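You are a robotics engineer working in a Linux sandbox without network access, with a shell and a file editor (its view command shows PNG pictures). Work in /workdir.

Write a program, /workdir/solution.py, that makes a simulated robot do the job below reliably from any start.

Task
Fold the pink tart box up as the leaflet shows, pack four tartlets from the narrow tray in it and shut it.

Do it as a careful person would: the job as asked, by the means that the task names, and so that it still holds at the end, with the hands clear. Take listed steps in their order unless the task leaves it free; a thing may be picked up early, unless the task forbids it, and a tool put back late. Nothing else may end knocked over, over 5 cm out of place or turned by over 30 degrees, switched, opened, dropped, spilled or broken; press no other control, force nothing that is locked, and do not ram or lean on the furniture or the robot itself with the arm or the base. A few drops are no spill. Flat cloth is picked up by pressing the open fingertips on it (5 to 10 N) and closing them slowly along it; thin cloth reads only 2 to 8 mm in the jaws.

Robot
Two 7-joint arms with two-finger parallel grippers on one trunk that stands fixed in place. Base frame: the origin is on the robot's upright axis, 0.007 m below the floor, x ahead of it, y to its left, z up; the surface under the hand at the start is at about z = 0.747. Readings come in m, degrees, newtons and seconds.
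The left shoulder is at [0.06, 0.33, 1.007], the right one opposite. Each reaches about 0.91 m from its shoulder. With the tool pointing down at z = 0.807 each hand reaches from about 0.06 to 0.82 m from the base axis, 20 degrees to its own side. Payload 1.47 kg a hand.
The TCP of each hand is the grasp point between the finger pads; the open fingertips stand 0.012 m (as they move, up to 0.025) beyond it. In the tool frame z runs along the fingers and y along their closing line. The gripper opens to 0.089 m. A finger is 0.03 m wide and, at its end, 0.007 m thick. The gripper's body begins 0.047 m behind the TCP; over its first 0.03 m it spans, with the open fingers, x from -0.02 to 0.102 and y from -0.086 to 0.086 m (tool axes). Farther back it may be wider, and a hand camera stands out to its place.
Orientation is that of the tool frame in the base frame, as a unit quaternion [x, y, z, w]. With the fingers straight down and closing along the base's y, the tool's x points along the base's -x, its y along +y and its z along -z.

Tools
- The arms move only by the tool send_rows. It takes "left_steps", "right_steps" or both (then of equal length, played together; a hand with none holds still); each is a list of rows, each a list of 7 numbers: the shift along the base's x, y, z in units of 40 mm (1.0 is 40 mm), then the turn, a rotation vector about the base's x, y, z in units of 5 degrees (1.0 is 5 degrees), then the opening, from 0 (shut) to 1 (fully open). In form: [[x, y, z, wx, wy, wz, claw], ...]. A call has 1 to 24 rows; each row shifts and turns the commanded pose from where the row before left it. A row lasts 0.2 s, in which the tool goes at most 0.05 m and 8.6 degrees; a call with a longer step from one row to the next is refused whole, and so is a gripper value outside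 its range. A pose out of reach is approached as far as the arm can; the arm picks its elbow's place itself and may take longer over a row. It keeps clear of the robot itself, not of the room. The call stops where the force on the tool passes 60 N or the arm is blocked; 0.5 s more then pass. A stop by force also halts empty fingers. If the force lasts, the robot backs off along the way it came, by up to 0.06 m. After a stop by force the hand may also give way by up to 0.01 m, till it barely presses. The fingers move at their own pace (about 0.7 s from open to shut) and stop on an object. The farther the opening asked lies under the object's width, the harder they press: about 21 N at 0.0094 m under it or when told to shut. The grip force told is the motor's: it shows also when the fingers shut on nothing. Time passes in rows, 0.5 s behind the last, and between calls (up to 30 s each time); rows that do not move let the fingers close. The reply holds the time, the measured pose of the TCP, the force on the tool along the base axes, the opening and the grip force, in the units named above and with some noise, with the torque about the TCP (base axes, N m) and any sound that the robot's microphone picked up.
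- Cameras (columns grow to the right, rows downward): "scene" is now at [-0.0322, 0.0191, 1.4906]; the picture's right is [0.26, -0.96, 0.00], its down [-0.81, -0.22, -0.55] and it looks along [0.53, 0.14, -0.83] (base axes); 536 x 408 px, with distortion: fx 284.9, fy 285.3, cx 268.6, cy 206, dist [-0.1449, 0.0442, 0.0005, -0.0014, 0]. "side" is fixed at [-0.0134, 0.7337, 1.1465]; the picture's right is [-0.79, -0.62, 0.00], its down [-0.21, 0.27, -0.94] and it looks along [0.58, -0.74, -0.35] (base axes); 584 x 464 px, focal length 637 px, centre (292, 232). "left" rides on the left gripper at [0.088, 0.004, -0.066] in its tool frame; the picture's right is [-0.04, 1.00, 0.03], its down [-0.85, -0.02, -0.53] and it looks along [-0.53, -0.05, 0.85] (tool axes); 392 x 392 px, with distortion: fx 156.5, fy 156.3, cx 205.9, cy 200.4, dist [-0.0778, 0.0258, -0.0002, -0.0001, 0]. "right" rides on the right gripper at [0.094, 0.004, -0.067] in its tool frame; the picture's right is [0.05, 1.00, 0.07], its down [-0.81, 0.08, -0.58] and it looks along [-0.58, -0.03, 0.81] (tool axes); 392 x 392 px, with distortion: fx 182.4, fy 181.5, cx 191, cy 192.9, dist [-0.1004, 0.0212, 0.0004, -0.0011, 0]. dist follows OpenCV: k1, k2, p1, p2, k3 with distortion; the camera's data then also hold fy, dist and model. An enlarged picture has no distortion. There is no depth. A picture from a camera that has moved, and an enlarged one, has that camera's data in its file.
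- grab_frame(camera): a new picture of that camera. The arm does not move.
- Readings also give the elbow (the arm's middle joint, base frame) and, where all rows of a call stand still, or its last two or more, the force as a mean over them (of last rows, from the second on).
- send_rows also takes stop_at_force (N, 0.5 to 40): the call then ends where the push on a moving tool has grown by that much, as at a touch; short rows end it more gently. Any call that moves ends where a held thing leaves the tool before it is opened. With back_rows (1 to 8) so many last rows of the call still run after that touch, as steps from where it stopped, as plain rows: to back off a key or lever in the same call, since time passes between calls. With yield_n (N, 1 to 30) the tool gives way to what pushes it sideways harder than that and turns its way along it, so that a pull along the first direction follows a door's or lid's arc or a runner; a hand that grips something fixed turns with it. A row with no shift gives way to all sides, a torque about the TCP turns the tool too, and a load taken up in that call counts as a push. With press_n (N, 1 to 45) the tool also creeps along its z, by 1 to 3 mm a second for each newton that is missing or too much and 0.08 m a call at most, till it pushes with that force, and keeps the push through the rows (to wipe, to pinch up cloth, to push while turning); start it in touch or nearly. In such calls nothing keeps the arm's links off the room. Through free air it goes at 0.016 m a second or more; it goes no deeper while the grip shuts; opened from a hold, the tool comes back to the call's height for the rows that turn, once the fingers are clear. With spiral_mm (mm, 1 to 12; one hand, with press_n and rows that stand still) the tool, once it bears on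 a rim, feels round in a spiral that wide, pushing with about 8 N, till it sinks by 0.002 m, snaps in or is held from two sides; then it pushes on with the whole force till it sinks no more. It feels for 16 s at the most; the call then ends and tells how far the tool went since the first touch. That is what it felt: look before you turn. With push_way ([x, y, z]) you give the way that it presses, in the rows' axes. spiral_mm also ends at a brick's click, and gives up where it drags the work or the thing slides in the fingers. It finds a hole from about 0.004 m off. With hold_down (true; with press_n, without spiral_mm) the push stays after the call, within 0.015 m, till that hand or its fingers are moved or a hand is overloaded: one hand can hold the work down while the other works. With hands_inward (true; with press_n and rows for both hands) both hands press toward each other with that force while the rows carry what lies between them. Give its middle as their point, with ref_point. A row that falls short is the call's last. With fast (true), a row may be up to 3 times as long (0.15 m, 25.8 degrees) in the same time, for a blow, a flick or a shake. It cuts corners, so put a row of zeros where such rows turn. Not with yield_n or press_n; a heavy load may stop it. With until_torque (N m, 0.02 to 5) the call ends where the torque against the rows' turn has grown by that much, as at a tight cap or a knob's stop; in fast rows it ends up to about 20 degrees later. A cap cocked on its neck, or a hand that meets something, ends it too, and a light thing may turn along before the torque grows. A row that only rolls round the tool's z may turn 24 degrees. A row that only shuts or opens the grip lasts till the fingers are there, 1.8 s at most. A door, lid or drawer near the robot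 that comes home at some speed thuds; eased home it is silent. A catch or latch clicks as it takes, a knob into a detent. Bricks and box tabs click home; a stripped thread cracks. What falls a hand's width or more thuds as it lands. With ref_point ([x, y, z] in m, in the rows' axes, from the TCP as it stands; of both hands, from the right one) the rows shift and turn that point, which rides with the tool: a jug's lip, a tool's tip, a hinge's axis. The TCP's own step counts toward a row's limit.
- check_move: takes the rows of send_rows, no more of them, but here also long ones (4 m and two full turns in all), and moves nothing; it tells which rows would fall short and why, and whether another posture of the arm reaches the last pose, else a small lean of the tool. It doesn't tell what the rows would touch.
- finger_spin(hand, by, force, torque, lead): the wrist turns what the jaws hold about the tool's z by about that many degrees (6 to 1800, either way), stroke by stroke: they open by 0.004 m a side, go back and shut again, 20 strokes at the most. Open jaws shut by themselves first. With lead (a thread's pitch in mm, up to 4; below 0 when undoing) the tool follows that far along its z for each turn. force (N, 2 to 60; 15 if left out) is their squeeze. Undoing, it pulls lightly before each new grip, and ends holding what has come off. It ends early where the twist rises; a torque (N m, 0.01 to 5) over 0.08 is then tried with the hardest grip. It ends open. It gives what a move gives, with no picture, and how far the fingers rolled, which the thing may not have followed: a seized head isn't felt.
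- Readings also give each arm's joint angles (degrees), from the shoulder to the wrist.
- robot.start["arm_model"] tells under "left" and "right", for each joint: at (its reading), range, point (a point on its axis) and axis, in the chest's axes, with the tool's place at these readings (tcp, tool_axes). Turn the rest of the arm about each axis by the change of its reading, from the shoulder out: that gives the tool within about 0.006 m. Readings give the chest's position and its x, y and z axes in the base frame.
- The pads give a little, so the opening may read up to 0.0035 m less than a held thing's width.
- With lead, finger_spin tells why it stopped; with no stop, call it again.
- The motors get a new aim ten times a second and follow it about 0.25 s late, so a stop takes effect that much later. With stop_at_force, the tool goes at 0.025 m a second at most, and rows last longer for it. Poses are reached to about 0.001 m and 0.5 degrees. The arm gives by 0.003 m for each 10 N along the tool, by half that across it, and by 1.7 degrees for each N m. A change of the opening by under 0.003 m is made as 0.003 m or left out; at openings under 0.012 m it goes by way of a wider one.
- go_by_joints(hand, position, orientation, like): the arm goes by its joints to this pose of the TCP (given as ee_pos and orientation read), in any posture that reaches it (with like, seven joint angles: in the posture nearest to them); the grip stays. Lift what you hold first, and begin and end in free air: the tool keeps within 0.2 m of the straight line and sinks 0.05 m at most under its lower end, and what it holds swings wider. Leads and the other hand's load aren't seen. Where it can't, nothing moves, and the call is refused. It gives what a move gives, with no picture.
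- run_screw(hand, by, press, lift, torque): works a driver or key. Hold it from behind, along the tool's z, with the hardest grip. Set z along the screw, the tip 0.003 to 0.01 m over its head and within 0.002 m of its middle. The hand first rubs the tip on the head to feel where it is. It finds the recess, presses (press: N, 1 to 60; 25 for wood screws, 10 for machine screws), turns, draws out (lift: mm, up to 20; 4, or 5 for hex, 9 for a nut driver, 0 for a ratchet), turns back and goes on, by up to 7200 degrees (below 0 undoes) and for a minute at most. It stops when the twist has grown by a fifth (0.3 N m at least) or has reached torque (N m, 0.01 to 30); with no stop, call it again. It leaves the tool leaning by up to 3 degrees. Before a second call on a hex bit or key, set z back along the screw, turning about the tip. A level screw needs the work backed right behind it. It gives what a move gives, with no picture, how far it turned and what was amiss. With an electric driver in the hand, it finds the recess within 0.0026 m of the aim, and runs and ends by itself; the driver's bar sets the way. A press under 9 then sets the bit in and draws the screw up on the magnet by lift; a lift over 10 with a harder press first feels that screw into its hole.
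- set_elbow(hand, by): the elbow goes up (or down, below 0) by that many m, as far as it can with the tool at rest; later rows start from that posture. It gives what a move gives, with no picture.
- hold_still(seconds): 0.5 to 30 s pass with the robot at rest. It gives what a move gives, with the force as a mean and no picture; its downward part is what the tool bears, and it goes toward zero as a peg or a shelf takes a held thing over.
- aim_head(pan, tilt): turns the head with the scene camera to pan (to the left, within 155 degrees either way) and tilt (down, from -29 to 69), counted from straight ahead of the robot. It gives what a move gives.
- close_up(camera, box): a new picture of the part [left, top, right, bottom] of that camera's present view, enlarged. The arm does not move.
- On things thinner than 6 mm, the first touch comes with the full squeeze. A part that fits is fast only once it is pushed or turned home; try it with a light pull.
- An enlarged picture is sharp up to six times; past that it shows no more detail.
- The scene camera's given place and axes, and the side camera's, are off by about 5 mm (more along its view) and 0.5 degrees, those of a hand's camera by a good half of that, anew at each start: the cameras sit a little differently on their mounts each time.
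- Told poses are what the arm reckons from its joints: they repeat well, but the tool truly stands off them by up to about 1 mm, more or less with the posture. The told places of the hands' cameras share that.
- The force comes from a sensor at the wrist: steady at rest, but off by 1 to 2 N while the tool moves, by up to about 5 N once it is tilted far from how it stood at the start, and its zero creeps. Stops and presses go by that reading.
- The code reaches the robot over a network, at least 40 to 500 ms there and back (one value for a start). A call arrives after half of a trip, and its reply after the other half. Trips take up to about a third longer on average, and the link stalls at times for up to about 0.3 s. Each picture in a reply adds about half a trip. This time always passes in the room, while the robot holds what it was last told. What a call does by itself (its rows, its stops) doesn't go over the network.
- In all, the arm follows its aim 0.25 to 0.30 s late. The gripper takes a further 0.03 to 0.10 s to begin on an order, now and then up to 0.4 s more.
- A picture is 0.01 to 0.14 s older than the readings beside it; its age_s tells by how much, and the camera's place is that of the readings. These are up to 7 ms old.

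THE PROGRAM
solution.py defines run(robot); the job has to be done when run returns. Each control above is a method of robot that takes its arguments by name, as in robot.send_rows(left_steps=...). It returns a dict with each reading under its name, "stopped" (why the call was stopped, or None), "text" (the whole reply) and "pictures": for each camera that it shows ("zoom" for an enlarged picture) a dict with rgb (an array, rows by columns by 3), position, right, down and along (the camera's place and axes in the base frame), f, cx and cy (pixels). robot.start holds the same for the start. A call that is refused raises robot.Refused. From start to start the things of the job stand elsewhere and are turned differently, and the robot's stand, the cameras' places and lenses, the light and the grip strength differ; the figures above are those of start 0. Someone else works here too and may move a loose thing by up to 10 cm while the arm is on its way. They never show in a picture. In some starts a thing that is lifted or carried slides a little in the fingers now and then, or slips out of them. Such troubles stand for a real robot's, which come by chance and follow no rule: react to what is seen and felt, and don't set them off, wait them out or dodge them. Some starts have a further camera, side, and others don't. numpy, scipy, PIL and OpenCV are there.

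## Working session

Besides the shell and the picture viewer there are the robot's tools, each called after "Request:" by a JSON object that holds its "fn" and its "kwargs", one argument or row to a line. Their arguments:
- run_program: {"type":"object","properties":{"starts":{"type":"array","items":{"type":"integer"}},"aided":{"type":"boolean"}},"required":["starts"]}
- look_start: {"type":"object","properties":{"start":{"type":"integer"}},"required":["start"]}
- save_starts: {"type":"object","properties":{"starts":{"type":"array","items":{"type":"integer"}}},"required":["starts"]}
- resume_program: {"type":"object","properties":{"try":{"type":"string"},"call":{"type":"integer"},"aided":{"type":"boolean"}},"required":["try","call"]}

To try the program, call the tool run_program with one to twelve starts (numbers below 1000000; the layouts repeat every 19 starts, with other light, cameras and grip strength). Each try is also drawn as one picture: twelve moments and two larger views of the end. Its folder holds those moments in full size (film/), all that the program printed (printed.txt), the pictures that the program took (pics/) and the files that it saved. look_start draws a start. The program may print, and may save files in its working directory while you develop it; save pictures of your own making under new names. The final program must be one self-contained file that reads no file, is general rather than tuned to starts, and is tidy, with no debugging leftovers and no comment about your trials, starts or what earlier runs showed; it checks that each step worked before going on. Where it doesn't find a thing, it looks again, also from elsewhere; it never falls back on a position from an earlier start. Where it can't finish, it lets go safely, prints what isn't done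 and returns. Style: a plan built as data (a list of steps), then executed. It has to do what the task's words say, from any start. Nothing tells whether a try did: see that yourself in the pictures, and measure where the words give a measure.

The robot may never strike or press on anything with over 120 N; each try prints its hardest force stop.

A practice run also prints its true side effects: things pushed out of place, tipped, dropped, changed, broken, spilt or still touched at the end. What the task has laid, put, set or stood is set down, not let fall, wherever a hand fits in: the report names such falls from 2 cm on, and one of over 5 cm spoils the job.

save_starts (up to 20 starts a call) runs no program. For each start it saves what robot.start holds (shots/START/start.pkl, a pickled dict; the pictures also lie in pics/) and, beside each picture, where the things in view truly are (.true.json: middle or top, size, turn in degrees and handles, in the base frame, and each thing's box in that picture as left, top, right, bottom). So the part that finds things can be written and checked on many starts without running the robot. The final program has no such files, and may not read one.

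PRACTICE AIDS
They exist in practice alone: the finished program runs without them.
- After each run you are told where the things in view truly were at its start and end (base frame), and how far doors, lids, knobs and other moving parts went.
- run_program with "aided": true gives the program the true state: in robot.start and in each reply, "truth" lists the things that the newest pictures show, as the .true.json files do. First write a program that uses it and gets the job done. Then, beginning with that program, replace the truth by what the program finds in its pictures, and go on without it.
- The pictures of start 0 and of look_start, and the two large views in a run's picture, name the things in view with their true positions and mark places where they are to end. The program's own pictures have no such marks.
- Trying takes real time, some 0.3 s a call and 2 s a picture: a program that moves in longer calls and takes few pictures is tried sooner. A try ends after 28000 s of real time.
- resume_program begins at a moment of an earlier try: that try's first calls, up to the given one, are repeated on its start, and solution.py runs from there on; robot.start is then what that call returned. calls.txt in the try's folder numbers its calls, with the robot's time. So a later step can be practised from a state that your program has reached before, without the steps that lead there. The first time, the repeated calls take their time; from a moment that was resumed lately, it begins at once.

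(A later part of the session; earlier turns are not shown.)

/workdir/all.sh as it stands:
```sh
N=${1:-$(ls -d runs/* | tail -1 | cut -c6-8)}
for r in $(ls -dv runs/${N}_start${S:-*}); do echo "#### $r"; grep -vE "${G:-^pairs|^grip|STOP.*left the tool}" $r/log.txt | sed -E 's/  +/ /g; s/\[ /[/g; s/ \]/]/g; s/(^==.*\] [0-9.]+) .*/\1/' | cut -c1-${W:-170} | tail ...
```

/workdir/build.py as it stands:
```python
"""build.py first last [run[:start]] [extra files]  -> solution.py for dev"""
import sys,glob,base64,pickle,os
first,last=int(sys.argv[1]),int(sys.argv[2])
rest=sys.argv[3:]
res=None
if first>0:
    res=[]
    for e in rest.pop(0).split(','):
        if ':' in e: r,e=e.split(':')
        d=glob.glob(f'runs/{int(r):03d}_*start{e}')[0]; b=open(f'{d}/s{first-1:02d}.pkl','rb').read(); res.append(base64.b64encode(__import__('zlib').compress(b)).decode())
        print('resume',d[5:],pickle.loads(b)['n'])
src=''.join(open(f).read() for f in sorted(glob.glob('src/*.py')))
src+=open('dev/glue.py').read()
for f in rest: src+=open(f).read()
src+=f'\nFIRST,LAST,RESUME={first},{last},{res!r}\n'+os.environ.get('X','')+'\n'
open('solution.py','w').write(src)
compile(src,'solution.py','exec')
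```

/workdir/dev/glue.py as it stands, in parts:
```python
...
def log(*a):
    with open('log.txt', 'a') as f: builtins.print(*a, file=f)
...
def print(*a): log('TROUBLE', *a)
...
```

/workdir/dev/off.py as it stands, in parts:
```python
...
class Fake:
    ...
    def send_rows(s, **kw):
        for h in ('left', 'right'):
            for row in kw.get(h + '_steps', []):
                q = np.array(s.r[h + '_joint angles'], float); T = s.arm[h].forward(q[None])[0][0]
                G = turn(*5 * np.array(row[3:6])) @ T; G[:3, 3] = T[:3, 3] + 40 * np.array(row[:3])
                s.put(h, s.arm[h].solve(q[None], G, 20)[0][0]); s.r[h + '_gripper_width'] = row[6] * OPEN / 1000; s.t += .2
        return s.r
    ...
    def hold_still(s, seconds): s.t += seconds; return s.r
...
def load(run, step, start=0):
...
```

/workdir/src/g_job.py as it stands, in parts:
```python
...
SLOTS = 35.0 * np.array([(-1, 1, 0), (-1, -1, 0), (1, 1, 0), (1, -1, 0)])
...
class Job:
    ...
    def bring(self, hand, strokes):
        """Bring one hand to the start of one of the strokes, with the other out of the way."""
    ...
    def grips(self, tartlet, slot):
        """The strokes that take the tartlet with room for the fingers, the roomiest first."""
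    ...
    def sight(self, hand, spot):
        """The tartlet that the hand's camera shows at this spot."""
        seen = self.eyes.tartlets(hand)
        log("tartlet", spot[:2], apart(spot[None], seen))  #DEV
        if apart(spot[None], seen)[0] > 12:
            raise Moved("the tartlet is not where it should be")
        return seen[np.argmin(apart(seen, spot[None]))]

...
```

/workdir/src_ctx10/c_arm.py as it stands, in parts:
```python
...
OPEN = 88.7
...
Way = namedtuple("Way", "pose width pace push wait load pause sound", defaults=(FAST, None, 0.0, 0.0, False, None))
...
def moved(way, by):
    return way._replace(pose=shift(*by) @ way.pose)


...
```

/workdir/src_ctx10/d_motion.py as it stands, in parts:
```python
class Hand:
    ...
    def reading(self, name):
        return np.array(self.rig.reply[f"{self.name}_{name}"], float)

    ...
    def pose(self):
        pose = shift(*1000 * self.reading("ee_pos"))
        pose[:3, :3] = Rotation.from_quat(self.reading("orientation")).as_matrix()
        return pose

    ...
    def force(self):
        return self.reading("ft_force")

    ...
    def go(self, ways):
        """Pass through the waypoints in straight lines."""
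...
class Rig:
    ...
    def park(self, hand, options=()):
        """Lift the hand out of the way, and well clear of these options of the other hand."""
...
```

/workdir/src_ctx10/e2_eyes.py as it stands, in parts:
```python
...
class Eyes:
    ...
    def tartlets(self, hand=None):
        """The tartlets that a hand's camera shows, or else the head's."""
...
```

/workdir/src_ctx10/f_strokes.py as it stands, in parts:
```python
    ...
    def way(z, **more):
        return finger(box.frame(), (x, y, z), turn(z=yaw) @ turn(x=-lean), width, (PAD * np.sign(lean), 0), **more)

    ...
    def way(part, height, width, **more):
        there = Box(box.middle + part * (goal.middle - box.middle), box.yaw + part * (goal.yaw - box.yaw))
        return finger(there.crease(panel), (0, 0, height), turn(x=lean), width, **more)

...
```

```bash
cd /workdir && cat > dev/x_grip.py <<'E'
def extra(job):
    rig=job.rig; hand=rig.left; R=rig.robot
    def w(width,n=2):
        r=R.r.send_rows(left_steps=[[0,0,0,0,0,0,width/OPEN]]*n); rig.reply=r; hand.way=hand.way._replace(width=width)
        if r['stopped']: hand.way=Way(hand.pose,width); rig.right.way=Way(rig.right.pose,rig.right.way.width)
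        return f"{width:.1f}:{hand.width:.1f}/{float(hand.reading('finger_force')):.1f}"+('S' if r['stopped'] else '')
    def still():
        rig.reply=R.r.hold_still(seconds=0.5); return f"({hand.width:.1f}/{float(hand.reading('finger_force')):.1f})"
    g=lambda: float(hand.reading('finger_force'))
    rig.park(rig.right)
    for k,tartlet in enumerate(job.tartlets[np.argsort(job.tartlets[:,0])][:3]):
        rig.park(hand)
        stroke=job.bring(hand,job.grips(tartlet,SLOTS[k]))
        for stage in (1,2):
            tartlet=job.sight(hand,tartlet)
            ways=stroke._replace(arguments=(tartlet,*stroke.arguments[1:]))(); hand.go([ways[stage]])
        T=[t for t in R.seen[-1] if t['name']=='tartlet']; log('pitch',stroke.arguments[-1],T[0]['size'])
        out=[]
        if k==0:
            for c in np.arange(57,36,-1.):
                w(c+4.2); out.append(w(c,3)+still())
                if g()>4.6: break
        else:
            for c in np.arange(56+1.5*k,33,-3.1):
                out.append(w(c,2)+still())
                if g()>1.5: break
            out.append(w(c,2)); out.append(w(c,4)); out.append(w(c-1,4)); out.append(w(c-1,4))
            if k==1: log(rig.reply['text'])
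        log(' '.join(out))
        w(70,3); hand.go([ways[1],ways[0]])
E
python3 build.py 0 0 dev/x_grip.py
```

```text
(no output)
```

Request:
{"fn": "run_program", "kwargs": {
  "starts": [206,201,204],
  "aided": true
}}

```text
start 206: the program ran to its end; ended at 243 s after 196 calls; force stops 0; side effects: none; picture: runs/098_start206/film.png
truly, at the start (base frame, m): pink tart box middle [0.408, -0.065, 0.747], turned 168.0 degrees; tartlet middle [0.452, 0.212, 0.762], turned 70.0 degrees; pink tart box inside top [0.408, -0.066, 0.748], turned 168.0 degrees; tartlet middle [0.551, 0.243, 0.762], turned 173.0 degrees; tartlet middle [0.315, 0.229, 0.762], turned -106.0 degrees; tartlet middle [0.4, 0.241, 0.762], turned -166.0 degrees; pink tart box left side middle [0.519, -0.088, 0.747], turned to -0.0 degrees (shut 90.0, open 0.0); pink tart box left front ear middle [0.543, 0.026, 0.747], turned to -0.0 degrees (shut 90.0, open 0.0); pink tart box front wall middle [0.432, 0.05, 0.747], turned to -0.0 degrees (shut 90.0, open 0.0); pink tart box wall top middle [0.438, 0.078, 0.747], turned to -0.0 degrees (shut 90.0, open 0.0); pink tart box inner wall middle [0.444, 0.107, 0.747], turned to -0.0 degrees (shut 90.0, open 0.0); tart box leaflet middle [0.769, 0.015, 0.879], turned -93.0 degrees; pump plunger middle [0.451, 0.413, 0.803], turned -99.0 degrees; pink tart box left back ear middle [0.495, -0.201, 0.747], turned to 0.0 degrees (shut 90.0, open 0.0); pump barrel middle [0.371, 0.337, 0.77], turned -112.0 degrees; plunger spring middle [0.423, 0.331, 0.758], turned -31.0 degrees
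truly, at the end (base frame, m): pink tart box middle [0.408, -0.065, 0.747], turned 168.0 degrees; tartlet middle [0.452, 0.212, 0.762], turned 70.0 degrees; pink tart box inside top [0.408, -0.066, 0.748], turned 168.0 degrees; tartlet middle [0.551, 0.243, 0.762], turned 173.0 degrees; tartlet middle [0.316, 0.23, 0.762], turned -105.0 degrees; tartlet middle [0.4, 0.241, 0.762], turned -166.0 degrees; narrow tray middle [0.429, 0.234, 0.75], turned -94.0 degrees; pink tart box inner wall middle [0.444, 0.107, 0.747], turned to -0.0 degrees (shut 90.0, open 0.0); plunger spring middle [0.423, 0.331, 0.758], turned -31.0 degrees; pump barrel middle [0.371, 0.337, 0.77], turned -112.0 degrees; pink tart box wall top middle [0.438, 0.078, 0.747], turned to -0.0 degrees (shut 90.0, open 0.0); pink tart box front wall middle [0.432, 0.05, 0.747], turned to 0.0 degrees (shut 90.0, open 0.0); pump plunger middle [0.451, 0.413, 0.803], turned -99.0 degrees; pink tart box right front ear middle [0.322, 0.073, 0.747], turned to 0.0 degrees (shut 90.0, open 0.0); pink tart box left front ear middle [0.542, 0.026, 0.747], turned to 0.0 degrees (shut 90.0, open 0.0); pump parts holder middle [0.454, 0.438, 0.757], turned -99.0 degrees
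truly, parts that move: pink tart box left side turns from 90 (shut) to 0 (open) degrees: -0 at the start, -0 to -0 on the way, 0 at the end; pink tart box left front ear turns from 90 (shut) to 0 (open) degrees: -0 at the start, -0 to -0 on the way, 0 at the end; pink tart box front wall turns from 90 (shut) to 0 (open) degrees: -0 at the start, -0 to -0 on the way, 0 at the end; pink tart box wall top turns from 90 (shut) to 0 (open) degrees: -0 at the start, -0 to -0 on the way, -0 at the end; pink tart box inner wall turns from 90 (shut) to 0 (open) degrees: -0 at the start, -0 to -0 on the way, -0 at the end; pink tart box left back ear turns from 90 (shut) to 0 (open) degrees: 0 at the start, 0 to 0 on the way, 0 at the end; pink tart box right front ear turns from 90 (shut) to 0 (open) degrees: -0 at the start, -0 to -0 on the way, 0 at the end; pink tart box back wall turns from 90 (shut) to 0 (open) degrees: -0 at the start, -0 to -0 on the way, -0 at the end

start 201: the program ran to its end; ended at 154 s after 147 calls; force stops 0; side effects: none; picture: runs/098_start201/film.png
truly, at the start (base frame, m): pink tart box middle [0.546, -0.11, 0.74], turned 162.0 degrees; tartlet middle [0.605, 0.213, 0.755], turned -137.0 degrees; pink tart box inside top [0.545, -0.111, 0.741], turned 162.0 degrees; tartlet middle [0.498, 0.227, 0.755], turned 152.0 degrees; tartlet middle [0.422, 0.225, 0.755], turned 169.0 degrees; tartlet middle [0.68, 0.172, 0.755], turned -52.0 degrees; pink tart box right side middle [0.438, -0.075, 0.74], turned to -0.0 degrees (shut 90.0, open 0.0); pink tart box right back ear middle [0.402, -0.185, 0.74], turned to 0.0 degrees (shut 90.0, open 0.0); pump barrel middle [0.482, 0.323, 0.765], turned -42.0 degrees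; pink tart box back wall middle [0.509, -0.221, 0.74], turned to -0.0 degrees (shut 90.0, open 0.0); plunger knob middle [0.508, 0.386, 0.753], turned 118.0 degrees; seal ring middle [0.36, 0.336, 0.743], turned -58.0 degrees; pink tart box right front ear middle [0.474, 0.036, 0.74], turned to -0.0 degrees (shut 90.0, open 0.0); pink tart box right lid wing middle [0.374, -0.3, 0.74], turned to 0.0 degrees (shut 90.0, open 0.0); plunger spring middle [0.573, 0.327, 0.752], turned -119.0 degrees; pink tart box front wall middle [0.582, 0.001, 0.74], turned to -0.0 degrees (shut 90.0, open 0.0)
truly, at the end (base frame, m): pink tart box middle [0.545, -0.11, 0.74], turned 162.0 degrees; tartlet middle [0.604, 0.212, 0.755], turned -137.0 degrees; pink tart box inside top [0.545, -0.111, 0.741], turned 162.0 degrees; tartlet middle [0.498, 0.226, 0.755], turned 152.0 degrees; tartlet middle [0.423, 0.224, 0.755], turned 169.0 degrees; tartlet middle [0.68, 0.172, 0.755], turned -52.0 degrees; narrow tray middle [0.566, 0.207, 0.743], turned -101.0 degrees; plunger spring middle [0.573, 0.327, 0.752], turned -119.0 degrees; pump barrel middle [0.482, 0.323, 0.765], turned -42.0 degrees; pink tart box inner wall middle [0.6, 0.056, 0.74], turned to -0.0 degrees (shut 90.0, open 0.0); pink tart box wall top middle [0.591, 0.029, 0.74], turned to -0.0 degrees (shut 90.0, open 0.0); plunger knob middle [0.508, 0.386, 0.753], turned 118.0 degrees; pump plunger middle [0.635, 0.42, 0.799], turned -58.0 degrees; pink tart box front wall middle [0.582, 0.001, 0.74], turned to 0.0 degrees (shut 90.0, open 0.0); pink tart box right front ear middle [0.474, 0.036, 0.74], turned to 0.0 degrees (shut 90.0, open 0.0); pump parts holder middle [0.621, 0.444, 0.751], turned -58.0 degrees
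truly, parts that move: pink tart box right side turns from 90 (shut) to 0 (open) degrees: -0 at the start, -0 to -0 on the way, 0 at the end; pink tart box right back ear turns from 90 (shut) to 0 (open) degrees: 0 at the start, 0 to 0 on the way, 0 at the end; pink tart box back wall turns from 90 (shut) to 0 (open) degrees: -0 at the start, -0 to -0 on the way, -0 at the end; pink tart box right front ear turns from 90 (shut) to 0 (open) degrees: -0 at the start, -0 to -0 on the way, 0 at the end; pink tart box right lid wing turns from 90 (shut) to 0 (open) degrees: 0 at the start, 0 to 0 on the way, 0 at the end; pink tart box front wall turns from 90 (shut) to 0 (open) degrees: -0 at the start, -0 to -0 on the way, 0 at the end; pink tart box lid turns from 90 (shut) to 0 (open) degrees: 0 at the start, 0 to 0 on the way, 0 at the end; pink tart box inner wall turns from 90 (shut) to 0 (open) degrees: -0 at the start, -0 to -0 on the way, -0 at the end

start 204: the program ran to its end; ended at 186 s after 164 calls; force stops 0; side effects: party tart broken; picture: runs/098_start204/film.png
truly, at the start (base frame, m): pink tart box middle [0.508, -0.249, 0.749], turned -175.0 degrees; tartlet middle [0.574, 0.067, 0.763], turned -80.0 degrees; pink tart box inside top [0.508, -0.251, 0.75], turned -175.0 degrees; tartlet middle [0.754, 0.022, 0.763], turned -7.0 degrees; tartlet middle [0.474, 0.08, 0.763], turned 70.0 degrees; tartlet middle [0.647, 0.027, 0.763], turned 102.0 degrees; pump barrel middle [0.45, 0.177, 0.774], turned -131.0 degrees; seal ring middle [0.384, 0.182, 0.752], turned -128.0 degrees; plunger spring middle [0.547, 0.191, 0.761], turned -79.0 degrees; pink tart box right side middle [0.395, -0.259, 0.749], turned to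 -0.0 degrees (shut 90.0, open 0.0); plunger knob middle [0.51, 0.318, 0.762], turned 88.0 degrees; drip tray middle [0.405, 0.318, 0.757], turned -90.0 degrees; pink tart box right front ear middle [0.385, -0.143, 0.749], turned to -0.0 degrees (shut 90.0, open 0.0); pump plunger middle [0.629, 0.26, 0.809], turned -100.0 degrees; pink tart box right back ear middle [0.405, -0.374, 0.749], turned to 0.0 degrees (shut 90.0, open 0.0); pink tart box front wall middle [0.498, -0.133, 0.749], turned to -0.0 degrees (shut 90.0, open 0.0)
truly, at the end (base frame, m): pink tart box middle [0.508, -0.249, 0.749], turned -175.0 degrees; tartlet middle [0.576, 0.068, 0.763], turned -80.0 degrees; pink tart box inside top [0.508, -0.251, 0.75], turned -175.0 degrees; tartlet middle [0.754, 0.022, 0.763], turned -7.0 degrees; tartlet middle [0.478, 0.075, 0.763], turned 71.0 degrees; tartlet middle [0.647, 0.027, 0.763], turned 102.0 degrees; pink tart box right back ear middle [0.405, -0.374, 0.75], turned to 0.0 degrees (shut 90.0, open 0.0); drip tray middle [0.405, 0.318, 0.757], turned -90.0 degrees; pink tart box right lid wing middle [0.424, -0.491, 0.75], turned to 0.0 degrees (shut 90.0, open 0.0); pink tart box right side middle [0.395, -0.259, 0.75], turned to 0.0 degrees (shut 90.0, open 0.0); plunger knob middle [0.51, 0.318, 0.762], turned 88.0 degrees; pink tart box back wall middle [0.517, -0.366, 0.75], turned to 0.0 degrees (shut 90.0, open 0.0); pink tart box lid middle [0.527, -0.478, 0.75], turned to -0.0 degrees (shut 90.0, open 0.0); hopper lid middle [0.422, 0.638, 0.761], turned -56.0 degrees; custard pump stand middle [0.56, 0.45, 0.786], turned -143.0 degrees; seal ring middle [0.384, 0.182, 0.752], turned -128.0 degrees
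truly, parts that move: pink tart box right side turns from 90 (shut) to 0 (open) degrees: -0 at the start, -0 to -0 on the way, 0 at the end; pink tart box right front ear turns from 90 (shut) to 0 (open) degrees: -0 at the start, -0 to -0 on the way, -0 at the end; pink tart box right back ear turns from 90 (shut) to 0 (open) degrees: 0 at the start, 0 to 0 on the way, 0 at the end; pink tart box front wall turns from 90 (shut) to 0 (open) degrees: -0 at the start, -0 to -0 on the way, -0 at the end; pink tart box inner wall turns from 90 (shut) to 0 (open) degrees: -0 at the start, -0 to -0 on the way, -0 at the end; pink tart box wall top turns from 90 (shut) to 0 (open) degrees: -0 at the start, -0 to -0 on the way, -0 at the end; pink tart box left side turns from 90 (shut) to 0 (open) degrees: -0 at the start, -0 to -0 on the way, 0 at the end; pink tart box back wall turns from 90 (shut) to 0 (open) degrees: -0 at the start, -0 to -0 on the way, 0 at the end
```

```bash
cd /workdir && W=900 G='^$|^pairs|^tartlet|look' bash all.sh | grep -vE '^(right_|chest|head|left_(ee|ori|ft|wri|joi|elb)|t:)'
```

```text
#### runs/098_start201
(0.8,6.2) == 0 find the blank and the tartlets True t=40 real=41 call=59 [545.3 -109.3 740.3] 162.0 
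pitch 0 [0.053, 0.055, 0.023]
57.0:56.8/0.0(56.8/0.1) 56.0:56.1/0.1(56.1/0.0) 55.0:54.8/0.1(54.8/0.1) 54.0:54.1/0.2(54.1/0.0) 53.0:53.1/0.2(53.1/0.4) 52.0:52.5/0.7(52.5/0.7) 51.0:50.8/2.0(50.8/2.0) 50.0:50.5/2.4(50.5/1.6) 49.0:48.8/3.4(48.8/3.2) 48.0:51.2/1.2S(51.5/4.7)
pitch 0 [0.053, 0.055, 0.023]
left_mean force: [0.18, -0.06, 1.19]
left_gripper_width: 0.0515
left_finger_force: 2.2
left joints allow a turn about the tool's z of: [200.0, -230.0]
57.5:57.1/0.2(57.1/0.0) 54.4:54.5/0.4(54.5/0.5) 51.3:51.5/2.0(51.5/1.7) 51.3:51.5/1.7 51.3:51.5/2.3 50.3:51.5/2.1 50.3:51.5/2.2
pitch 0 [0.053, 0.055, 0.023]
59.0:59.1/0.0(59.1/0.0) 55.9:56.1/0.2(56.1/0.1) 52.8:53.1/0.2(53.1/0.1) 49.7:50.8/1.9S(50.5/1.2) 46.6:49.2/8.9S(49.5/6.9) 46.6:48.5/3.3 46.6:48.5/3.7 45.6:47.2/4.0 45.6:47.2/4.8
#### runs/098_start204
(0.8,5.9) == 0 find the blank and the tartlets True t=45 real=47 call=62 [507.8 -249.7 749.9] 184.8 
pitch -24 [0.054, 0.055, 0.021]
57.0:56.8/0.1(56.8/0.0) 56.0:56.0/0.0(56.0/0.0) 55.0:54.7/0.1(54.7/0.0) 54.0:54.0/0.8(54.0/0.1) 53.0:53.2/0.6(53.2/0.1) 52.0:52.4/0.2(52.4/0.9) 51.0:53.6/0.3S(50.7/0.3) 50.0:50.0/0.9(50.0/1.1) 49.0:49.6/0.5(49.6/1.2) 48.0:50.7/6.5S(48.8/0.2) 47.0:48.1/0.8(45.6/0.2) 46.0:46.7/1.4(46.7/1.0) 45.0:45.6/1.7(45.6/1.2) 44.0:44.8/9.3(44.8/1.7) 43.0:44.1/2.4(44.1/2.3) 42.0:43.5/2.2(43.5/2.8) 41.0:42.8/2.9(42.8/3.2) 40.0:41.6/4.0(41.6/3.7) 39.0:40.9/2.9(40.9/3.3) 38.0:40.1/4.0(40.1/4.3) 37.0:38.8/4.2(38.8/3.5)
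pitch -24 [0.054, 0.055, 0.021]
left_mean force: [0.07, -0.01, 0.3]
left_gripper_width: 0.0452
left_finger_force: 1.6
left joints allow a turn about the tool's z of: [190.0, -250.0]
57.5:58.0/0.0(58.0/0.0) 54.4:54.3/1.1(54.0/0.5) 51.3:51.7/0.8(51.1/0.2) 48.2:48.8/0.4(48.8/0.8) 45.1:46.0/1.8(46.0/1.8) 45.1:46.0/1.5 45.1:46.0/1.2 44.1:45.6/1.9 44.1:45.2/1.6
#### runs/098_start206
(0.9,4.9) == 0 find the blank and the tartlets True t=50 real=48 call=59 [408. -63.3 747.4] 168.0 
pitch -24 [0.046, 0.048, 0.024]
57.0:56.8/0.0(56.8/0.1) 56.0:56.0/0.1(56.0/0.1) 55.0:54.9/0.0(54.9/0.0) 54.0:54.0/0.0(54.0/0.0) 53.0:52.8/0.0(52.8/0.0) 52.0:52.0/0.1(52.0/0.1) 51.0:50.8/0.0(50.8/0.0) 50.0:50.1/0.1(50.1/0.0) 49.0:48.8/0.0(48.8/0.2) 48.0:48.0/0.1(48.0/0.0) 47.0:47.2/0.6(47.2/0.1) 46.0:46.4/0.6(46.4/0.2) 45.0:45.6/0.3(45.6/0.2) 44.0:43.9/0.8S(43.9/0.6) 43.0:43.6/1.7(43.6/1.6) 42.0:43.6/3.7S(42.4/1.2) 41.0:42.0/1.0S(41.6/0.7) 40.0:40.4/1.0(40.4/0.9) 39.0:40.0/1.7(40.0/1.4) 38.0:38.7/1.2(38.7/1.5) 37.0:38.0/2.1(38.0/1.8)
pitch 0 [0.046, 0.048, 0.024]
left_mean force: [0.32, -0.25, 2.97]
left_gripper_width: 0.0364
left_finger_force: 3.7
left joints allow a turn about the tool's z of: [160.0, -190.0]
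57.5:57.6/0.1(57.6/0.1) 54.4:54.3/0.0(54.3/0.0) 51.3:51.6/0.0(51.6/0.0) 48.2:48.4/0.1(48.4/0.1) 45.1:45.6/0.1S(45.6/0.0) 42.0:42.8/1.4(42.4/1.3) 38.9:40.4/2.3(40.4/1.5) 35.8:38.0/3.3(38.0/3.6) 35.8:38.0/3.5 35.8:38.0/3.8 34.8:36.4/4.3 34.8:36.4/3.7
pitch 0 [0.046, 0.048, 0.024]
59.0:59.5/0.0(59.5/0.1) 55.9:55.6/0.0(55.6/0.0) 52.8:52.8/0.0(52.8/0.1) 49.7:49.7/0.0(49.7/0.2) 46.6:46.8/0.0(46.8/0.1) 43.5:43.9/0.6(43.9/0.2) 40.4:40.8/1.9(40.8/0.8) 37.3:38.4/1.8(38.4/1.8) 37.3:38.4/2.1 37.3:38.4/1.8 36.3:37.6/2.6 36.3:37.6/2.5
```

```bash
cd /workdir && cat > dev/x_grip.py <<'E'
def extra(job):
    import json
    rig=job.rig; hand=rig.left; R=rig.robot
    g=lambda: float(hand.reading('finger_force'))
    def rows(ws,dz=0.0):
        """widths per row; total lift dz"""
        goal=hand.way.pose[2,3]+dz; S=0; rec=[]
        while True:
            d=(goal-hand.way.pose[2,3])/len(ws)
            r=R.r.send_rows(left_steps=[[0,0,d/40,0,0,0,w/OPEN] for w in ws]); rig.reply=r
            rec.append((round(ws[-1],1),round(hand.width,1),g(),bool(r['stopped']),round(hand.force[2]-hand.tare[2],1)))
            if not r['stopped']:
                hand.way=moved(hand.way,(0,0,goal-hand.way.pose[2,3]))._replace(width=ws[-1]); return rec
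            hand.way=Way(hand.pose,ws[-1]); rig.right.way=Way(rig.right.pose,rig.right.way.width)
            m=re.search(r'row (\d+)',r['stopped']); ws=ws[(int(m.group(1)) if m else len(ws))-1:]
    rig.park(rig.right); out=[]; rng=np.random.default_rng(1)
    for k,tartlet in enumerate(job.tartlets[np.argsort(job.tartlets[:,0])]):
        rig.park(hand)
        try:
            stroke=job.bring(hand,job.grips(tartlet,SLOTS[k]))
            for stage in (1,2):
                tartlet=job.sight(hand,tartlet)
                ways=stroke._replace(arguments=(tartlet,*stroke.arguments[1:]))(); hand.go([ways[stage]])
        except Trouble as e: log(e); continue
        T=[t for t in R.seen[-1] if t['name']=='tartlet']; size=1000*T[0]['size'][0]
        for rep in range(2):
          for proto in ('steps','direct','ramp','steps up','high','direct deep'):
            end=size-rng.uniform(7,9)-4*(proto=='direct deep'); rec=[]
            if proto=='high': rows([end+15.5]*2,4)
            rows([end+12.4]*2); hand.tare=hand.force
            if proto in('steps','steps up','high'):
                for c in end+3.1*np.arange(3,-1,-1): rec+=rows([c,c],0.6*(proto=='steps up' and c<size-1))
            elif proto=='ramp': rec+=rows(list(np.linspace(end+12.4,end,20)))
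            else: rec+=rows([end]*2)
            lift=rows([end]*4,15)
            for _ in range(2): lift+=rows([end]*3)
            tr=min((t for t in rig.reply['truth'] if t['name']=='tartlet'),key=lambda t:np.hypot(*(1000*np.array(t['centre'][:2])-tartlet[:2])))
            lift+=rows([end]*4,-15+1.2*(proto=='steps up')*-1)
            rows([64]*2); hand.go([ways[2]._replace(width=64)])
            out.append(dict(k=k,pitch=stroke.arguments[-1],size=size,proto=proto,rec=rec,lift=lift,up=1000*tr['foot_top_z'][0]-rig.table,tr=tr))
            json.dump(out,open('grips.json','w'))
        hand.go([ways[1],ways[0]])
E
cat > dev/g1.py <<'E'
import json,glob,sys,numpy as np
N=sys.argv[1]; A=[]
for f in sorted(glob.glob(f'runs/{N}_*/grips.json')):
    for o in json.load(open(f)): o['run']=f.split('/')[1][9:]; A.append(o)
def line(name,B):
    if B: print(f"{name:14s} n={len(B):3d} Sclose={sum(any(r[3] for r in o['rec']) for o in B):2d} Slift={sum(any(r[3] for r in o['lift']) for o in B):2d} fclose={np.mean([o['rec'][-1][2] for o in B]):.1f} max={max(r[2] for o in B for r in o['rec']):.1f} flift={np.mean([r[2] for o in B for r in o['lift']]):.1f} max={max(r[2] for o in B for r in o['lift']):.1f} n>6={sum(r[2]>6 for o in B for r in o['rec']+o['lift'])} wob={np.mean([np.ptp([r[1] for r in o['lift']]) for o in B]):.2f} fz={np.mean([o['rec'][-1][4] for o in B]):.1f} fell={sum(o['up']<10 for o in B)} tilt={max(o['tr']['tilt'] for o in B)}")
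for p in dict.fromkeys(o['proto'] for o in A): line(p,[o for o in A if o['proto']==p])
for p in dict.fromkeys((o['run'],o['k'],o['pitch']) for o in A): line(' '.join(map(str,p)),[o for o in A if (o['run'],o['k'],o['pitch'])==p])
print({k for o in A for k in o['tr']})
E
python3 build.py 0 0 dev/x_grip.py
```

```text
(no output)
```

Request:
{"fn": "run_program", "kwargs": {
  "starts": [206,201,204,50],
  "aided": true
}}

```text
start 206: the program ran to its end; ended at 840 s after 582 calls; force stops 0; side effects: party tart broken; party tart broken; picture: runs/099_start206/film.png
truly, at the start (base frame, m): pink tart box middle [0.408, -0.065, 0.747], turned 168.0 degrees; tartlet middle [0.452, 0.212, 0.762], turned 70.0 degrees; pink tart box inside top [0.408, -0.066, 0.748], turned 168.0 degrees; tartlet middle [0.551, 0.243, 0.762], turned 173.0 degrees; tartlet middle [0.315, 0.229, 0.762], turned -106.0 degrees; tartlet middle [0.4, 0.241, 0.762], turned -166.0 degrees; pink tart box left side middle [0.519, -0.088, 0.747], turned to -0.0 degrees (shut 90.0, open 0.0); pink tart box left front ear middle [0.543, 0.026, 0.747], turned to -0.0 degrees (shut 90.0, open 0.0); pink tart box front wall middle [0.432, 0.05, 0.747], turned to -0.0 degrees (shut 90.0, open 0.0); pink tart box wall top middle [0.438, 0.078, 0.747], turned to -0.0 degrees (shut 90.0, open 0.0); pink tart box inner wall middle [0.444, 0.107, 0.747], turned to -0.0 degrees (shut 90.0, open 0.0); tart box leaflet middle [0.769, 0.015, 0.879], turned -93.0 degrees; pump plunger middle [0.451, 0.413, 0.803], turned -99.0 degrees; pink tart box left back ear middle [0.495, -0.201, 0.747], turned to 0.0 degrees (shut 90.0, open 0.0); pump barrel middle [0.371, 0.337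, 0.77], turned -112.0 degrees; plunger spring middle [0.423, 0.331, 0.758], turned -31.0 degrees
truly, at the end (base frame, m): pink tart box middle [0.408, -0.065, 0.747], turned 168.0 degrees; tartlet middle [0.455, 0.211, 0.762], turned 71.0 degrees; pink tart box inside top [0.408, -0.066, 0.748], turned 168.0 degrees; tartlet middle [0.552, 0.242, 0.762], turned 175.0 degrees; tartlet middle [0.317, 0.234, 0.762], turned -104.0 degrees; tartlet middle [0.403, 0.241, 0.762], turned -167.0 degrees; narrow tray middle [0.43, 0.234, 0.75], turned -94.0 degrees; plunger spring middle [0.423, 0.331, 0.758], turned -31.0 degrees; pink tart box inner wall middle [0.444, 0.106, 0.747], turned to -0.0 degrees (shut 90.0, open 0.0); pump plunger middle [0.451, 0.413, 0.803], turned -99.0 degrees; pump barrel middle [0.371, 0.337, 0.77], turned -112.0 degrees; pink tart box wall top middle [0.438, 0.078, 0.747], turned to -0.0 degrees (shut 90.0, open 0.0); pump parts holder middle [0.454, 0.438, 0.757], turned -99.0 degrees; pink tart box left front ear middle [0.543, 0.026, 0.747], turned to 0.0 degrees (shut 90.0, open 0.0); pump nozzle middle [0.458, 0.464, 0.773], turned -99.0 degrees; pink tart box front wall middle [0.432, 0.049, 0.747], turned to 0.0 degrees (shut 90.0, open 0.0)
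truly, parts that move: pink tart box left side turns from 90 (shut) to 0 (open) degrees: -0 at the start, -0 to -0 on the way, 0 at the end; pink tart box left front ear turns from 90 (shut) to 0 (open) degrees: -0 at the start, -0 to -0 on the way, 0 at the end; pink tart box front wall turns from 90 (shut) to 0 (open) degrees: -0 at the start, -0 to -0 on the way, 0 at the end; pink tart box wall top turns from 90 (shut) to 0 (open) degrees: -0 at the start, -0 to -0 on the way, -0 at the end; pink tart box inner wall turns from 90 (shut) to 0 (open) degrees: -0 at the start, -0 to -0 on the way, -0 at the end; pink tart box left back ear turns from 90 (shut) to 0 (open) degrees: 0 at the start, 0 to 0 on the way, 0 at the end; pink tart box right front ear turns from 90 (shut) to 0 (open) degrees: -0 at the start, -0 to -0 on the way, 0 at the end; pink tart box back wall turns from 90 (shut) to 0 (open) degrees: -0 at the start, -0 to -0 on the way, -0 at the end

start 201: the program ran to its end; ended at 757 s after 606 calls; force stops 0; side effects: none; picture: runs/099_start201/film.png
truly, at the start (base frame, m): pink tart box middle [0.546, -0.11, 0.74], turned 162.0 degrees; tartlet middle [0.605, 0.213, 0.755], turned -137.0 degrees; pink tart box inside top [0.545, -0.111, 0.741], turned 162.0 degrees; tartlet middle [0.498, 0.227, 0.755], turned 152.0 degrees; tartlet middle [0.422, 0.225, 0.755], turned 169.0 degrees; tartlet middle [0.68, 0.172, 0.755], turned -52.0 degrees; pink tart box right side middle [0.438, -0.075, 0.74], turned to -0.0 degrees (shut 90.0, open 0.0); pink tart box right back ear middle [0.402, -0.185, 0.74], turned to 0.0 degrees (shut 90.0, open 0.0); pump barrel middle [0.482, 0.323, 0.765], turned -42.0 degrees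; pink tart box back wall middle [0.509, -0.221, 0.74], turned to -0.0 degrees (shut 90.0, open 0.0); plunger knob middle [0.508, 0.386, 0.753], turned 118.0 degrees; seal ring middle [0.36, 0.336, 0.743], turned -58.0 degrees; pink tart box right front ear middle [0.474, 0.036, 0.74], turned to -0.0 degrees (shut 90.0, open 0.0); pink tart box right lid wing middle [0.374, -0.3, 0.74], turned to 0.0 degrees (shut 90.0, open 0.0); plunger spring middle [0.573, 0.327, 0.752], turned -119.0 degrees; pink tart box front wall middle [0.582, 0.001, 0.74], turned to -0.0 degrees (shut 90.0, open 0.0)
truly, at the end (base frame, m): pink tart box middle [0.545, -0.11, 0.74], turned 162.0 degrees; tartlet middle [0.608, 0.207, 0.755], turned -149.0 degrees; pink tart box inside top [0.545, -0.111, 0.741], turned 162.0 degrees; tartlet middle [0.503, 0.229, 0.755], turned 153.0 degrees; tartlet middle [0.426, 0.227, 0.755], turned 175.0 degrees; tartlet middle [0.682, 0.168, 0.755], turned -58.0 degrees; narrow tray middle [0.567, 0.207, 0.743], turned -101.0 degrees; pink tart box inner wall middle [0.6, 0.056, 0.74], turned to 0.0 degrees (shut 90.0, open 0.0); pink tart box wall top middle [0.591, 0.029, 0.74], turned to 0.0 degrees (shut 90.0, open 0.0); plunger spring middle [0.573, 0.327, 0.752], turned -119.0 degrees; pink tart box front wall middle [0.582, 0.001, 0.74], turned to 0.0 degrees (shut 90.0, open 0.0); pink tart box left front ear middle [0.689, -0.034, 0.74], turned to 0.0 degrees (shut 90.0, open 0.0); pump plunger middle [0.635, 0.42, 0.799], turned -58.0 degrees; pump barrel middle [0.482, 0.323, 0.765], turned -42.0 degrees; pink tart box right front ear middle [0.474, 0.036, 0.74], turned to 0.0 degrees (shut 90.0, open 0.0); plunger knob middle [0.508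, 0.386, 0.753], turned 118.0 degrees
truly, parts that move: pink tart box right side turns from 90 (shut) to 0 (open) degrees: -0 at the start, -0 to -0 on the way, 0 at the end; pink tart box right back ear turns from 90 (shut) to 0 (open) degrees: 0 at the start, 0 to 0 on the way, 0 at the end; pink tart box back wall turns from 90 (shut) to 0 (open) degrees: -0 at the start, -0 to -0 on the way, -0 at the end; pink tart box right front ear turns from 90 (shut) to 0 (open) degrees: -0 at the start, -0 to -0 on the way, 0 at the end; pink tart box right lid wing turns from 90 (shut) to 0 (open) degrees: 0 at the start, 0 to 0 on the way, 0 at the end; pink tart box front wall turns from 90 (shut) to 0 (open) degrees: -0 at the start, -0 to -0 on the way, 0 at the end; pink tart box lid turns from 90 (shut) to 0 (open) degrees: 0 at the start, 0 to 0 on the way, 0 at the end; pink tart box inner wall turns from 90 (shut) to 0 (open) degrees: -0 at the start, -0 to -0 on the way, 0 at the end

start 204: the program ran to its end; ended at 582 s after 457 calls; force stops 0; side effects: party tart broken; picture: runs/099_start204/film.png
truly, at the start (base frame, m): pink tart box middle [0.508, -0.249, 0.749], turned -175.0 degrees; tartlet middle [0.574, 0.067, 0.763], turned -80.0 degrees; pink tart box inside top [0.508, -0.251, 0.75], turned -175.0 degrees; tartlet middle [0.754, 0.022, 0.763], turned -7.0 degrees; tartlet middle [0.474, 0.08, 0.763], turned 70.0 degrees; tartlet middle [0.647, 0.027, 0.763], turned 102.0 degrees; pump barrel middle [0.45, 0.177, 0.774], turned -131.0 degrees; seal ring middle [0.384, 0.182, 0.752], turned -128.0 degrees; plunger spring middle [0.547, 0.191, 0.761], turned -79.0 degrees; pink tart box right side middle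 [0.395, -0.259, 0.749], turned to -0.0 degrees (shut 90.0, open 0.0); plunger knob middle [0.51, 0.318, 0.762], turned 88.0 degrees; drip tray middle [0.405, 0.318, 0.757], turned -90.0 degrees; pink tart box right front ear middle [0.385, -0.143, 0.749], turned to -0.0 degrees (shut 90.0, open 0.0); pump plunger middle [0.629, 0.26, 0.809], turned -100.0 degrees; pink tart box right back ear middle [0.405, -0.374, 0.749], turned to 0.0 degrees (shut 90.0, open 0.0); pink tart box front wall middle [0.498, -0.133, 0.749], turned to -0.0 degrees (shut 90.0, open 0.0)
truly, at the end (base frame, m): pink tart box middle [0.508, -0.249, 0.749], turned -175.0 degrees; tartlet middle [0.591, 0.053, 0.763], turned -79.0 degrees; pink tart box inside top [0.508, -0.251, 0.75], turned -175.0 degrees; tartlet middle [0.761, 0.02, 0.763], turned 5.0 degrees; tartlet middle [0.484, 0.062, 0.761], turned 62.0 degrees; tartlet middle [0.649, 0.026, 0.763], turned 102.0 degrees; narrow tray middle [0.617, 0.049, 0.752], turned -94.0 degrees; pink tart box left front ear middle [0.61, -0.124, 0.749], turned to -0.0 degrees (shut 90.0, open 0.0); pump plunger middle [0.629, 0.26, 0.809], turned -100.0 degrees; plunger spring middle [0.547, 0.191, 0.761], turned -79.0 degrees; pink tart box inner wall middle [0.493, -0.075, 0.749], turned to 0.0 degrees (shut 90.0, open 0.0); pump parts holder middle [0.634, 0.288, 0.76], turned -100.0 degrees; pink tart box wall top middle [0.495, -0.104, 0.749], turned to 0.0 degrees (shut 90.0, open 0.0); pink tart box left side middle [0.62, -0.24, 0.75], turned to 0.0 degrees (shut 90.0, open 0.0); pink tart box front wall middle [0.498, -0.133, 0.749], turned to -0.0 degrees (shut 90.0, open 0.0); pump nozzle middle [0.638, 0.315, 0.777], turned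 -100.0 degrees
truly, parts that move: pink tart box right side turns from 90 (shut) to 0 (open) degrees: -0 at the start, -0 to -0 on the way, 0 at the end; pink tart box right front ear turns from 90 (shut) to 0 (open) degrees: -0 at the start, -0 to -0 on the way, -0 at the end; pink tart box right back ear turns from 90 (shut) to 0 (open) degrees: 0 at the start, 0 to 0 on the way, 0 at the end; pink tart box front wall turns from 90 (shut) to 0 (open) degrees: -0 at the start, -0 to -0 on the way, -0 at the end; pink tart box inner wall turns from 90 (shut) to 0 (open) degrees: -0 at the start, -0 to -0 on the way, 0 at the end; pink tart box wall top turns from 90 (shut) to 0 (open) degrees: -0 at the start, -0 to -0 on the way, 0 at the end; pink tart box left side turns from 90 (shut) to 0 (open) degrees: -0 at the start, -0 to -0 on the way, 0 at the end; pink tart box back wall turns from 90 (shut) to 0 (open) degrees: -0 at the start, -0 to -0 on the way, 0 at the end

start 50: the program ran to its end; ended at 846 s after 585 calls; force stops 0; side effects: none; picture: runs/099_start50/film.png
truly, at the start (base frame, m): pink tart box middle [0.527, -0.195, 0.74], turned -175.0 degrees; tartlet middle [0.478, 0.125, 0.755], turned -68.0 degrees; pink tart box inside top [0.527, -0.197, 0.741], turned -175.0 degrees; tartlet middle [0.616, 0.15, 0.755], turned 0.0 degrees; tartlet middle [0.533, 0.156, 0.755], turned -179.0 degrees; tartlet middle [0.711, 0.155, 0.755], turned -173.0 degrees; pink tart box right front ear middle [0.405, -0.089, 0.74], turned to -0.0 degrees (shut 90.0, open 0.0); pink tart box right side middle [0.414, -0.205, 0.74], turned to -0.0 degrees (shut 90.0, open 0.0); pink tart box front wall middle [0.517, -0.079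, 0.74], turned to -0.0 degrees (shut 90.0, open 0.0); pink tart box wall top middle [0.514, -0.05, 0.74], turned to -0.0 degrees (shut 90.0, open 0.0); pink tart box inner wall middle [0.512, -0.021, 0.74], turned to -0.0 degrees (shut 90.0, open 0.0); pump barrel middle [0.498, 0.242, 0.765], turned -75.0 degrees; pink tart box right back ear middle [0.424, -0.321, 0.74], turned to 0.0 degrees (shut 90.0, open 0.0); pink tart box left front ear middle [0.629, -0.07, 0.74], turned to -0.0 degrees (shut 90.0, open 0.0); pink tart box left side middle [0.64, -0.186, 0.74], turned to -0.0 degrees (shut 90.0, open 0.0); pink tart box back wall middle [0.537, -0.312, 0.74], turned to -0.0 degrees (shut 90.0, open 0.0)
truly, at the end (base frame, m): pink tart box middle [0.526, -0.195, 0.74], turned -175.0 degrees; tartlet middle [0.483, 0.124, 0.755], turned -71.0 degrees; pink tart box inside top [0.527, -0.197, 0.741], turned -175.0 degrees; tartlet middle [0.621, 0.15, 0.755], turned 2.0 degrees; tartlet middle [0.537, 0.153, 0.755], turned 178.0 degrees; tartlet middle [0.714, 0.158, 0.755], turned -175.0 degrees; narrow tray middle [0.584, 0.162, 0.743], turned -82.0 degrees; pump plunger middle [0.637, 0.369, 0.799], turned -89.0 degrees; pump barrel middle [0.498, 0.242, 0.765], turned -75.0 degrees; pink tart box left front ear middle [0.629, -0.07, 0.74], turned to 0.0 degrees (shut 90.0, open 0.0); pump parts holder middle [0.637, 0.396, 0.75], turned -89.0 degrees; plunger spring middle [0.502, 0.312, 0.752], turned -118.0 degrees; pump nozzle middle [0.636, 0.424, 0.768], turned -89.0 degrees; plunger knob middle [0.542, 0.374, 0.752], turned 111.0 degrees; pink tart box inner wall middle [0.511, -0.021, 0.74], turned to -0.0 degrees (shut 90.0, open 0.0); pink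 tart box wall top middle [0.514, -0.05, 0.74], turned to -0.0 degrees (shut 90.0, open 0.0)
truly, parts that move: pink tart box right front ear turns from 90 (shut) to 0 (open) degrees: -0 at the start, -0 to -0 on the way, 0 at the end; pink tart box right side turns from 90 (shut) to 0 (open) degrees: -0 at the start, -0 to -0 on the way, 0 at the end; pink tart box front wall turns from 90 (shut) to 0 (open) degrees: -0 at the start, -0 to -0 on the way, 0 at the end; pink tart box wall top turns from 90 (shut) to 0 (open) degrees: -0 at the start, -0 to -0 on the way, -0 at the end; pink tart box inner wall turns from 90 (shut) to 0 (open) degrees: -0 at the start, -0 to -0 on the way, -0 at the end; pink tart box right back ear turns from 90 (shut) to 0 (open) degrees: 0 at the start, 0 to 0 on the way, 0 at the end; pink tart box left front ear turns from 90 (shut) to 0 (open) degrees: -0 at the start, -0 to -0 on the way, 0 at the end; pink tart box left side turns from 90 (shut) to 0 (open) degrees: -0 at the start, -0 to -0 on the way, 0 at the end
```

```bash
cd /workdir && W=200 G='^$|^pairs|^tartlet|look|STOP' bash all.sh; python3 dev/g1.py 099
```

```text
#### runs/099_start50
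(0.5,5.8) == 0 find the blank and the tartlets True t=52 real=49 call=60 [525.9 -194.9 739.8] 185.0 
 REFUSED go_by_joints it found no way there; nothing moved
#### runs/099_start201
(1.4,7.2) == 0 find the blank and the tartlets True t=40 real=42 call=59 [545.3 -109.1 740.3] 162.0 
#### runs/099_start204
(1.4,4.9) == 0 find the blank and the tartlets True t=43 real=44 call=60 [507.6 -249.7 749.9] 184.7 
the left hand finds no free way
#### runs/099_start206
(1.3,5.0) == 0 find the blank and the tartlets True t=51 real=49 call=59 [408. -63.4 747.5] 168.0 
steps          n= 30 Sclose=19 Slift= 4 fclose=5.2 max=19.5 flift=4.1 max=11.7 n>6=55 wob=0.22 fz=1.2 fell=2 tilt=3
direct         n= 30 Sclose= 1 Slift= 2 fclose=5.1 max=15.6 flift=4.2 max=11.6 n>6=42 wob=0.17 fz=2.1 fell=2 tilt=3
ramp           n= 30 Sclose= 3 Slift= 5 fclose=5.6 max=19.4 flift=4.1 max=13.0 n>6=44 wob=0.20 fz=1.3 fell=3 tilt=3
steps up       n= 30 Sclose=12 Slift= 6 fclose=4.7 max=14.1 flift=3.6 max=11.4 n>6=54 wob=0.29 fz=0.3 fell=5 tilt=3
high           n= 30 Sclose=18 Slift= 2 fclose=4.2 max=15.8 flift=3.8 max=12.1 n>6=53 wob=0.06 fz=1.1 fell=6 tilt=3
direct deep    n= 30 Sclose= 0 Slift= 2 fclose=9.1 max=24.1 flift=7.7 max=20.2 n>6=76 wob=0.08 fz=2.5 fell=3 tilt=4
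201 0 0        n= 12 Sclose= 5 Slift= 1 fclose=4.5 max=15.8 flift=4.0 max=7.6 n>6=16 wob=0.22 fz=1.5 fell=1 tilt=0
201 1 0        n= 12 Sclose= 7 Slift= 3 fclose=5.0 max=15.6 flift=3.5 max=8.2 n>6=13 wob=0.45 fz=1.3 fell=1 tilt=2
201 2 0        n= 12 Sclose= 5 Slift= 2 fclose=5.0 max=9.3 flift=3.7 max=9.2 n>6=15 wob=0.44 fz=1.4 fell=2 tilt=0
201 3 0        n= 12 Sclose= 5 Slift= 1 fclose=6.1 max=14.1 flift=5.0 max=10.3 n>6=18 wob=0.18 fz=1.7 fell=1 tilt=0
204 0 -24      n= 12 Sclose= 2 Slift= 4 fclose=2.9 max=19.4 flift=0.6 max=7.6 n>6=2 wob=0.29 fz=1.0 fell=9 tilt=3
204 1 -24      n= 12 Sclose= 1 Slift= 3 fclose=1.3 max=8.2 flift=0.8 max=2.5 n>6=1 wob=0.15 fz=1.0 fell=4 tilt=2
204 3 -12      n= 12 Sclose= 3 Slift= 3 fclose=3.5 max=19.5 flift=1.3 max=4.8 n>6=2 wob=0.27 fz=1.7 fell=3 tilt=0
206 0 -24      n= 12 Sclose= 3 Slift= 0 fclose=2.6 max=13.3 flift=2.2 max=4.4 n>6=1 wob=0.03 fz=1.5 fell=0 tilt=0
206 1 0        n= 12 Sclose= 2 Slift= 0 fclose=2.5 max=14.5 flift=2.1 max=4.5 n>6=1 wob=0.00 fz=1.4 fell=0 tilt=0
206 2 0        n= 12 Sclose= 1 Slift= 3 fclose=3.0 max=17.0 flift=1.5 max=3.5 n>6=2 wob=0.07 fz=1.2 fell=0 tilt=0
206 3 0        n= 12 Sclose= 4 Slift= 1 fclose=1.9 max=5.2 flift=1.8 max=4.4 n>6=0 wob=0.05 fz=1.2 fell=0 tilt=0
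50 0 -24       n= 12 Sclose= 3 Slift= 0 fclose=10.0 max=19.5 flift=9.7 max=16.3 n>6=63 wob=0.00 fz=1.7 fell=0 tilt=4
50 1 0         n= 12 Sclose= 6 Slift= 0 fclose=11.5 max=23.4 flift=10.6 max=20.2 n>6=62 wob=0.03 fz=1.4 fell=0 tilt=0
50 2 -12       n= 12 Sclose= 2 Slift= 0 fclose=11.8 max=21.3 flift=11.1 max=18.2 n>6=63 wob=0.13 fz=1.7 fell=0 tilt=0
50 3 0         n= 12 Sclose= 4 Slift= 0 fclose=13.0 max=24.1 flift=11.9 max=18.8 n>6=65 wob=0.23 fz=1.6 fell=0 tilt=0
{'yaw', 'name', 'foot_top_z', 'tilt', 'size', 'centre'}
```

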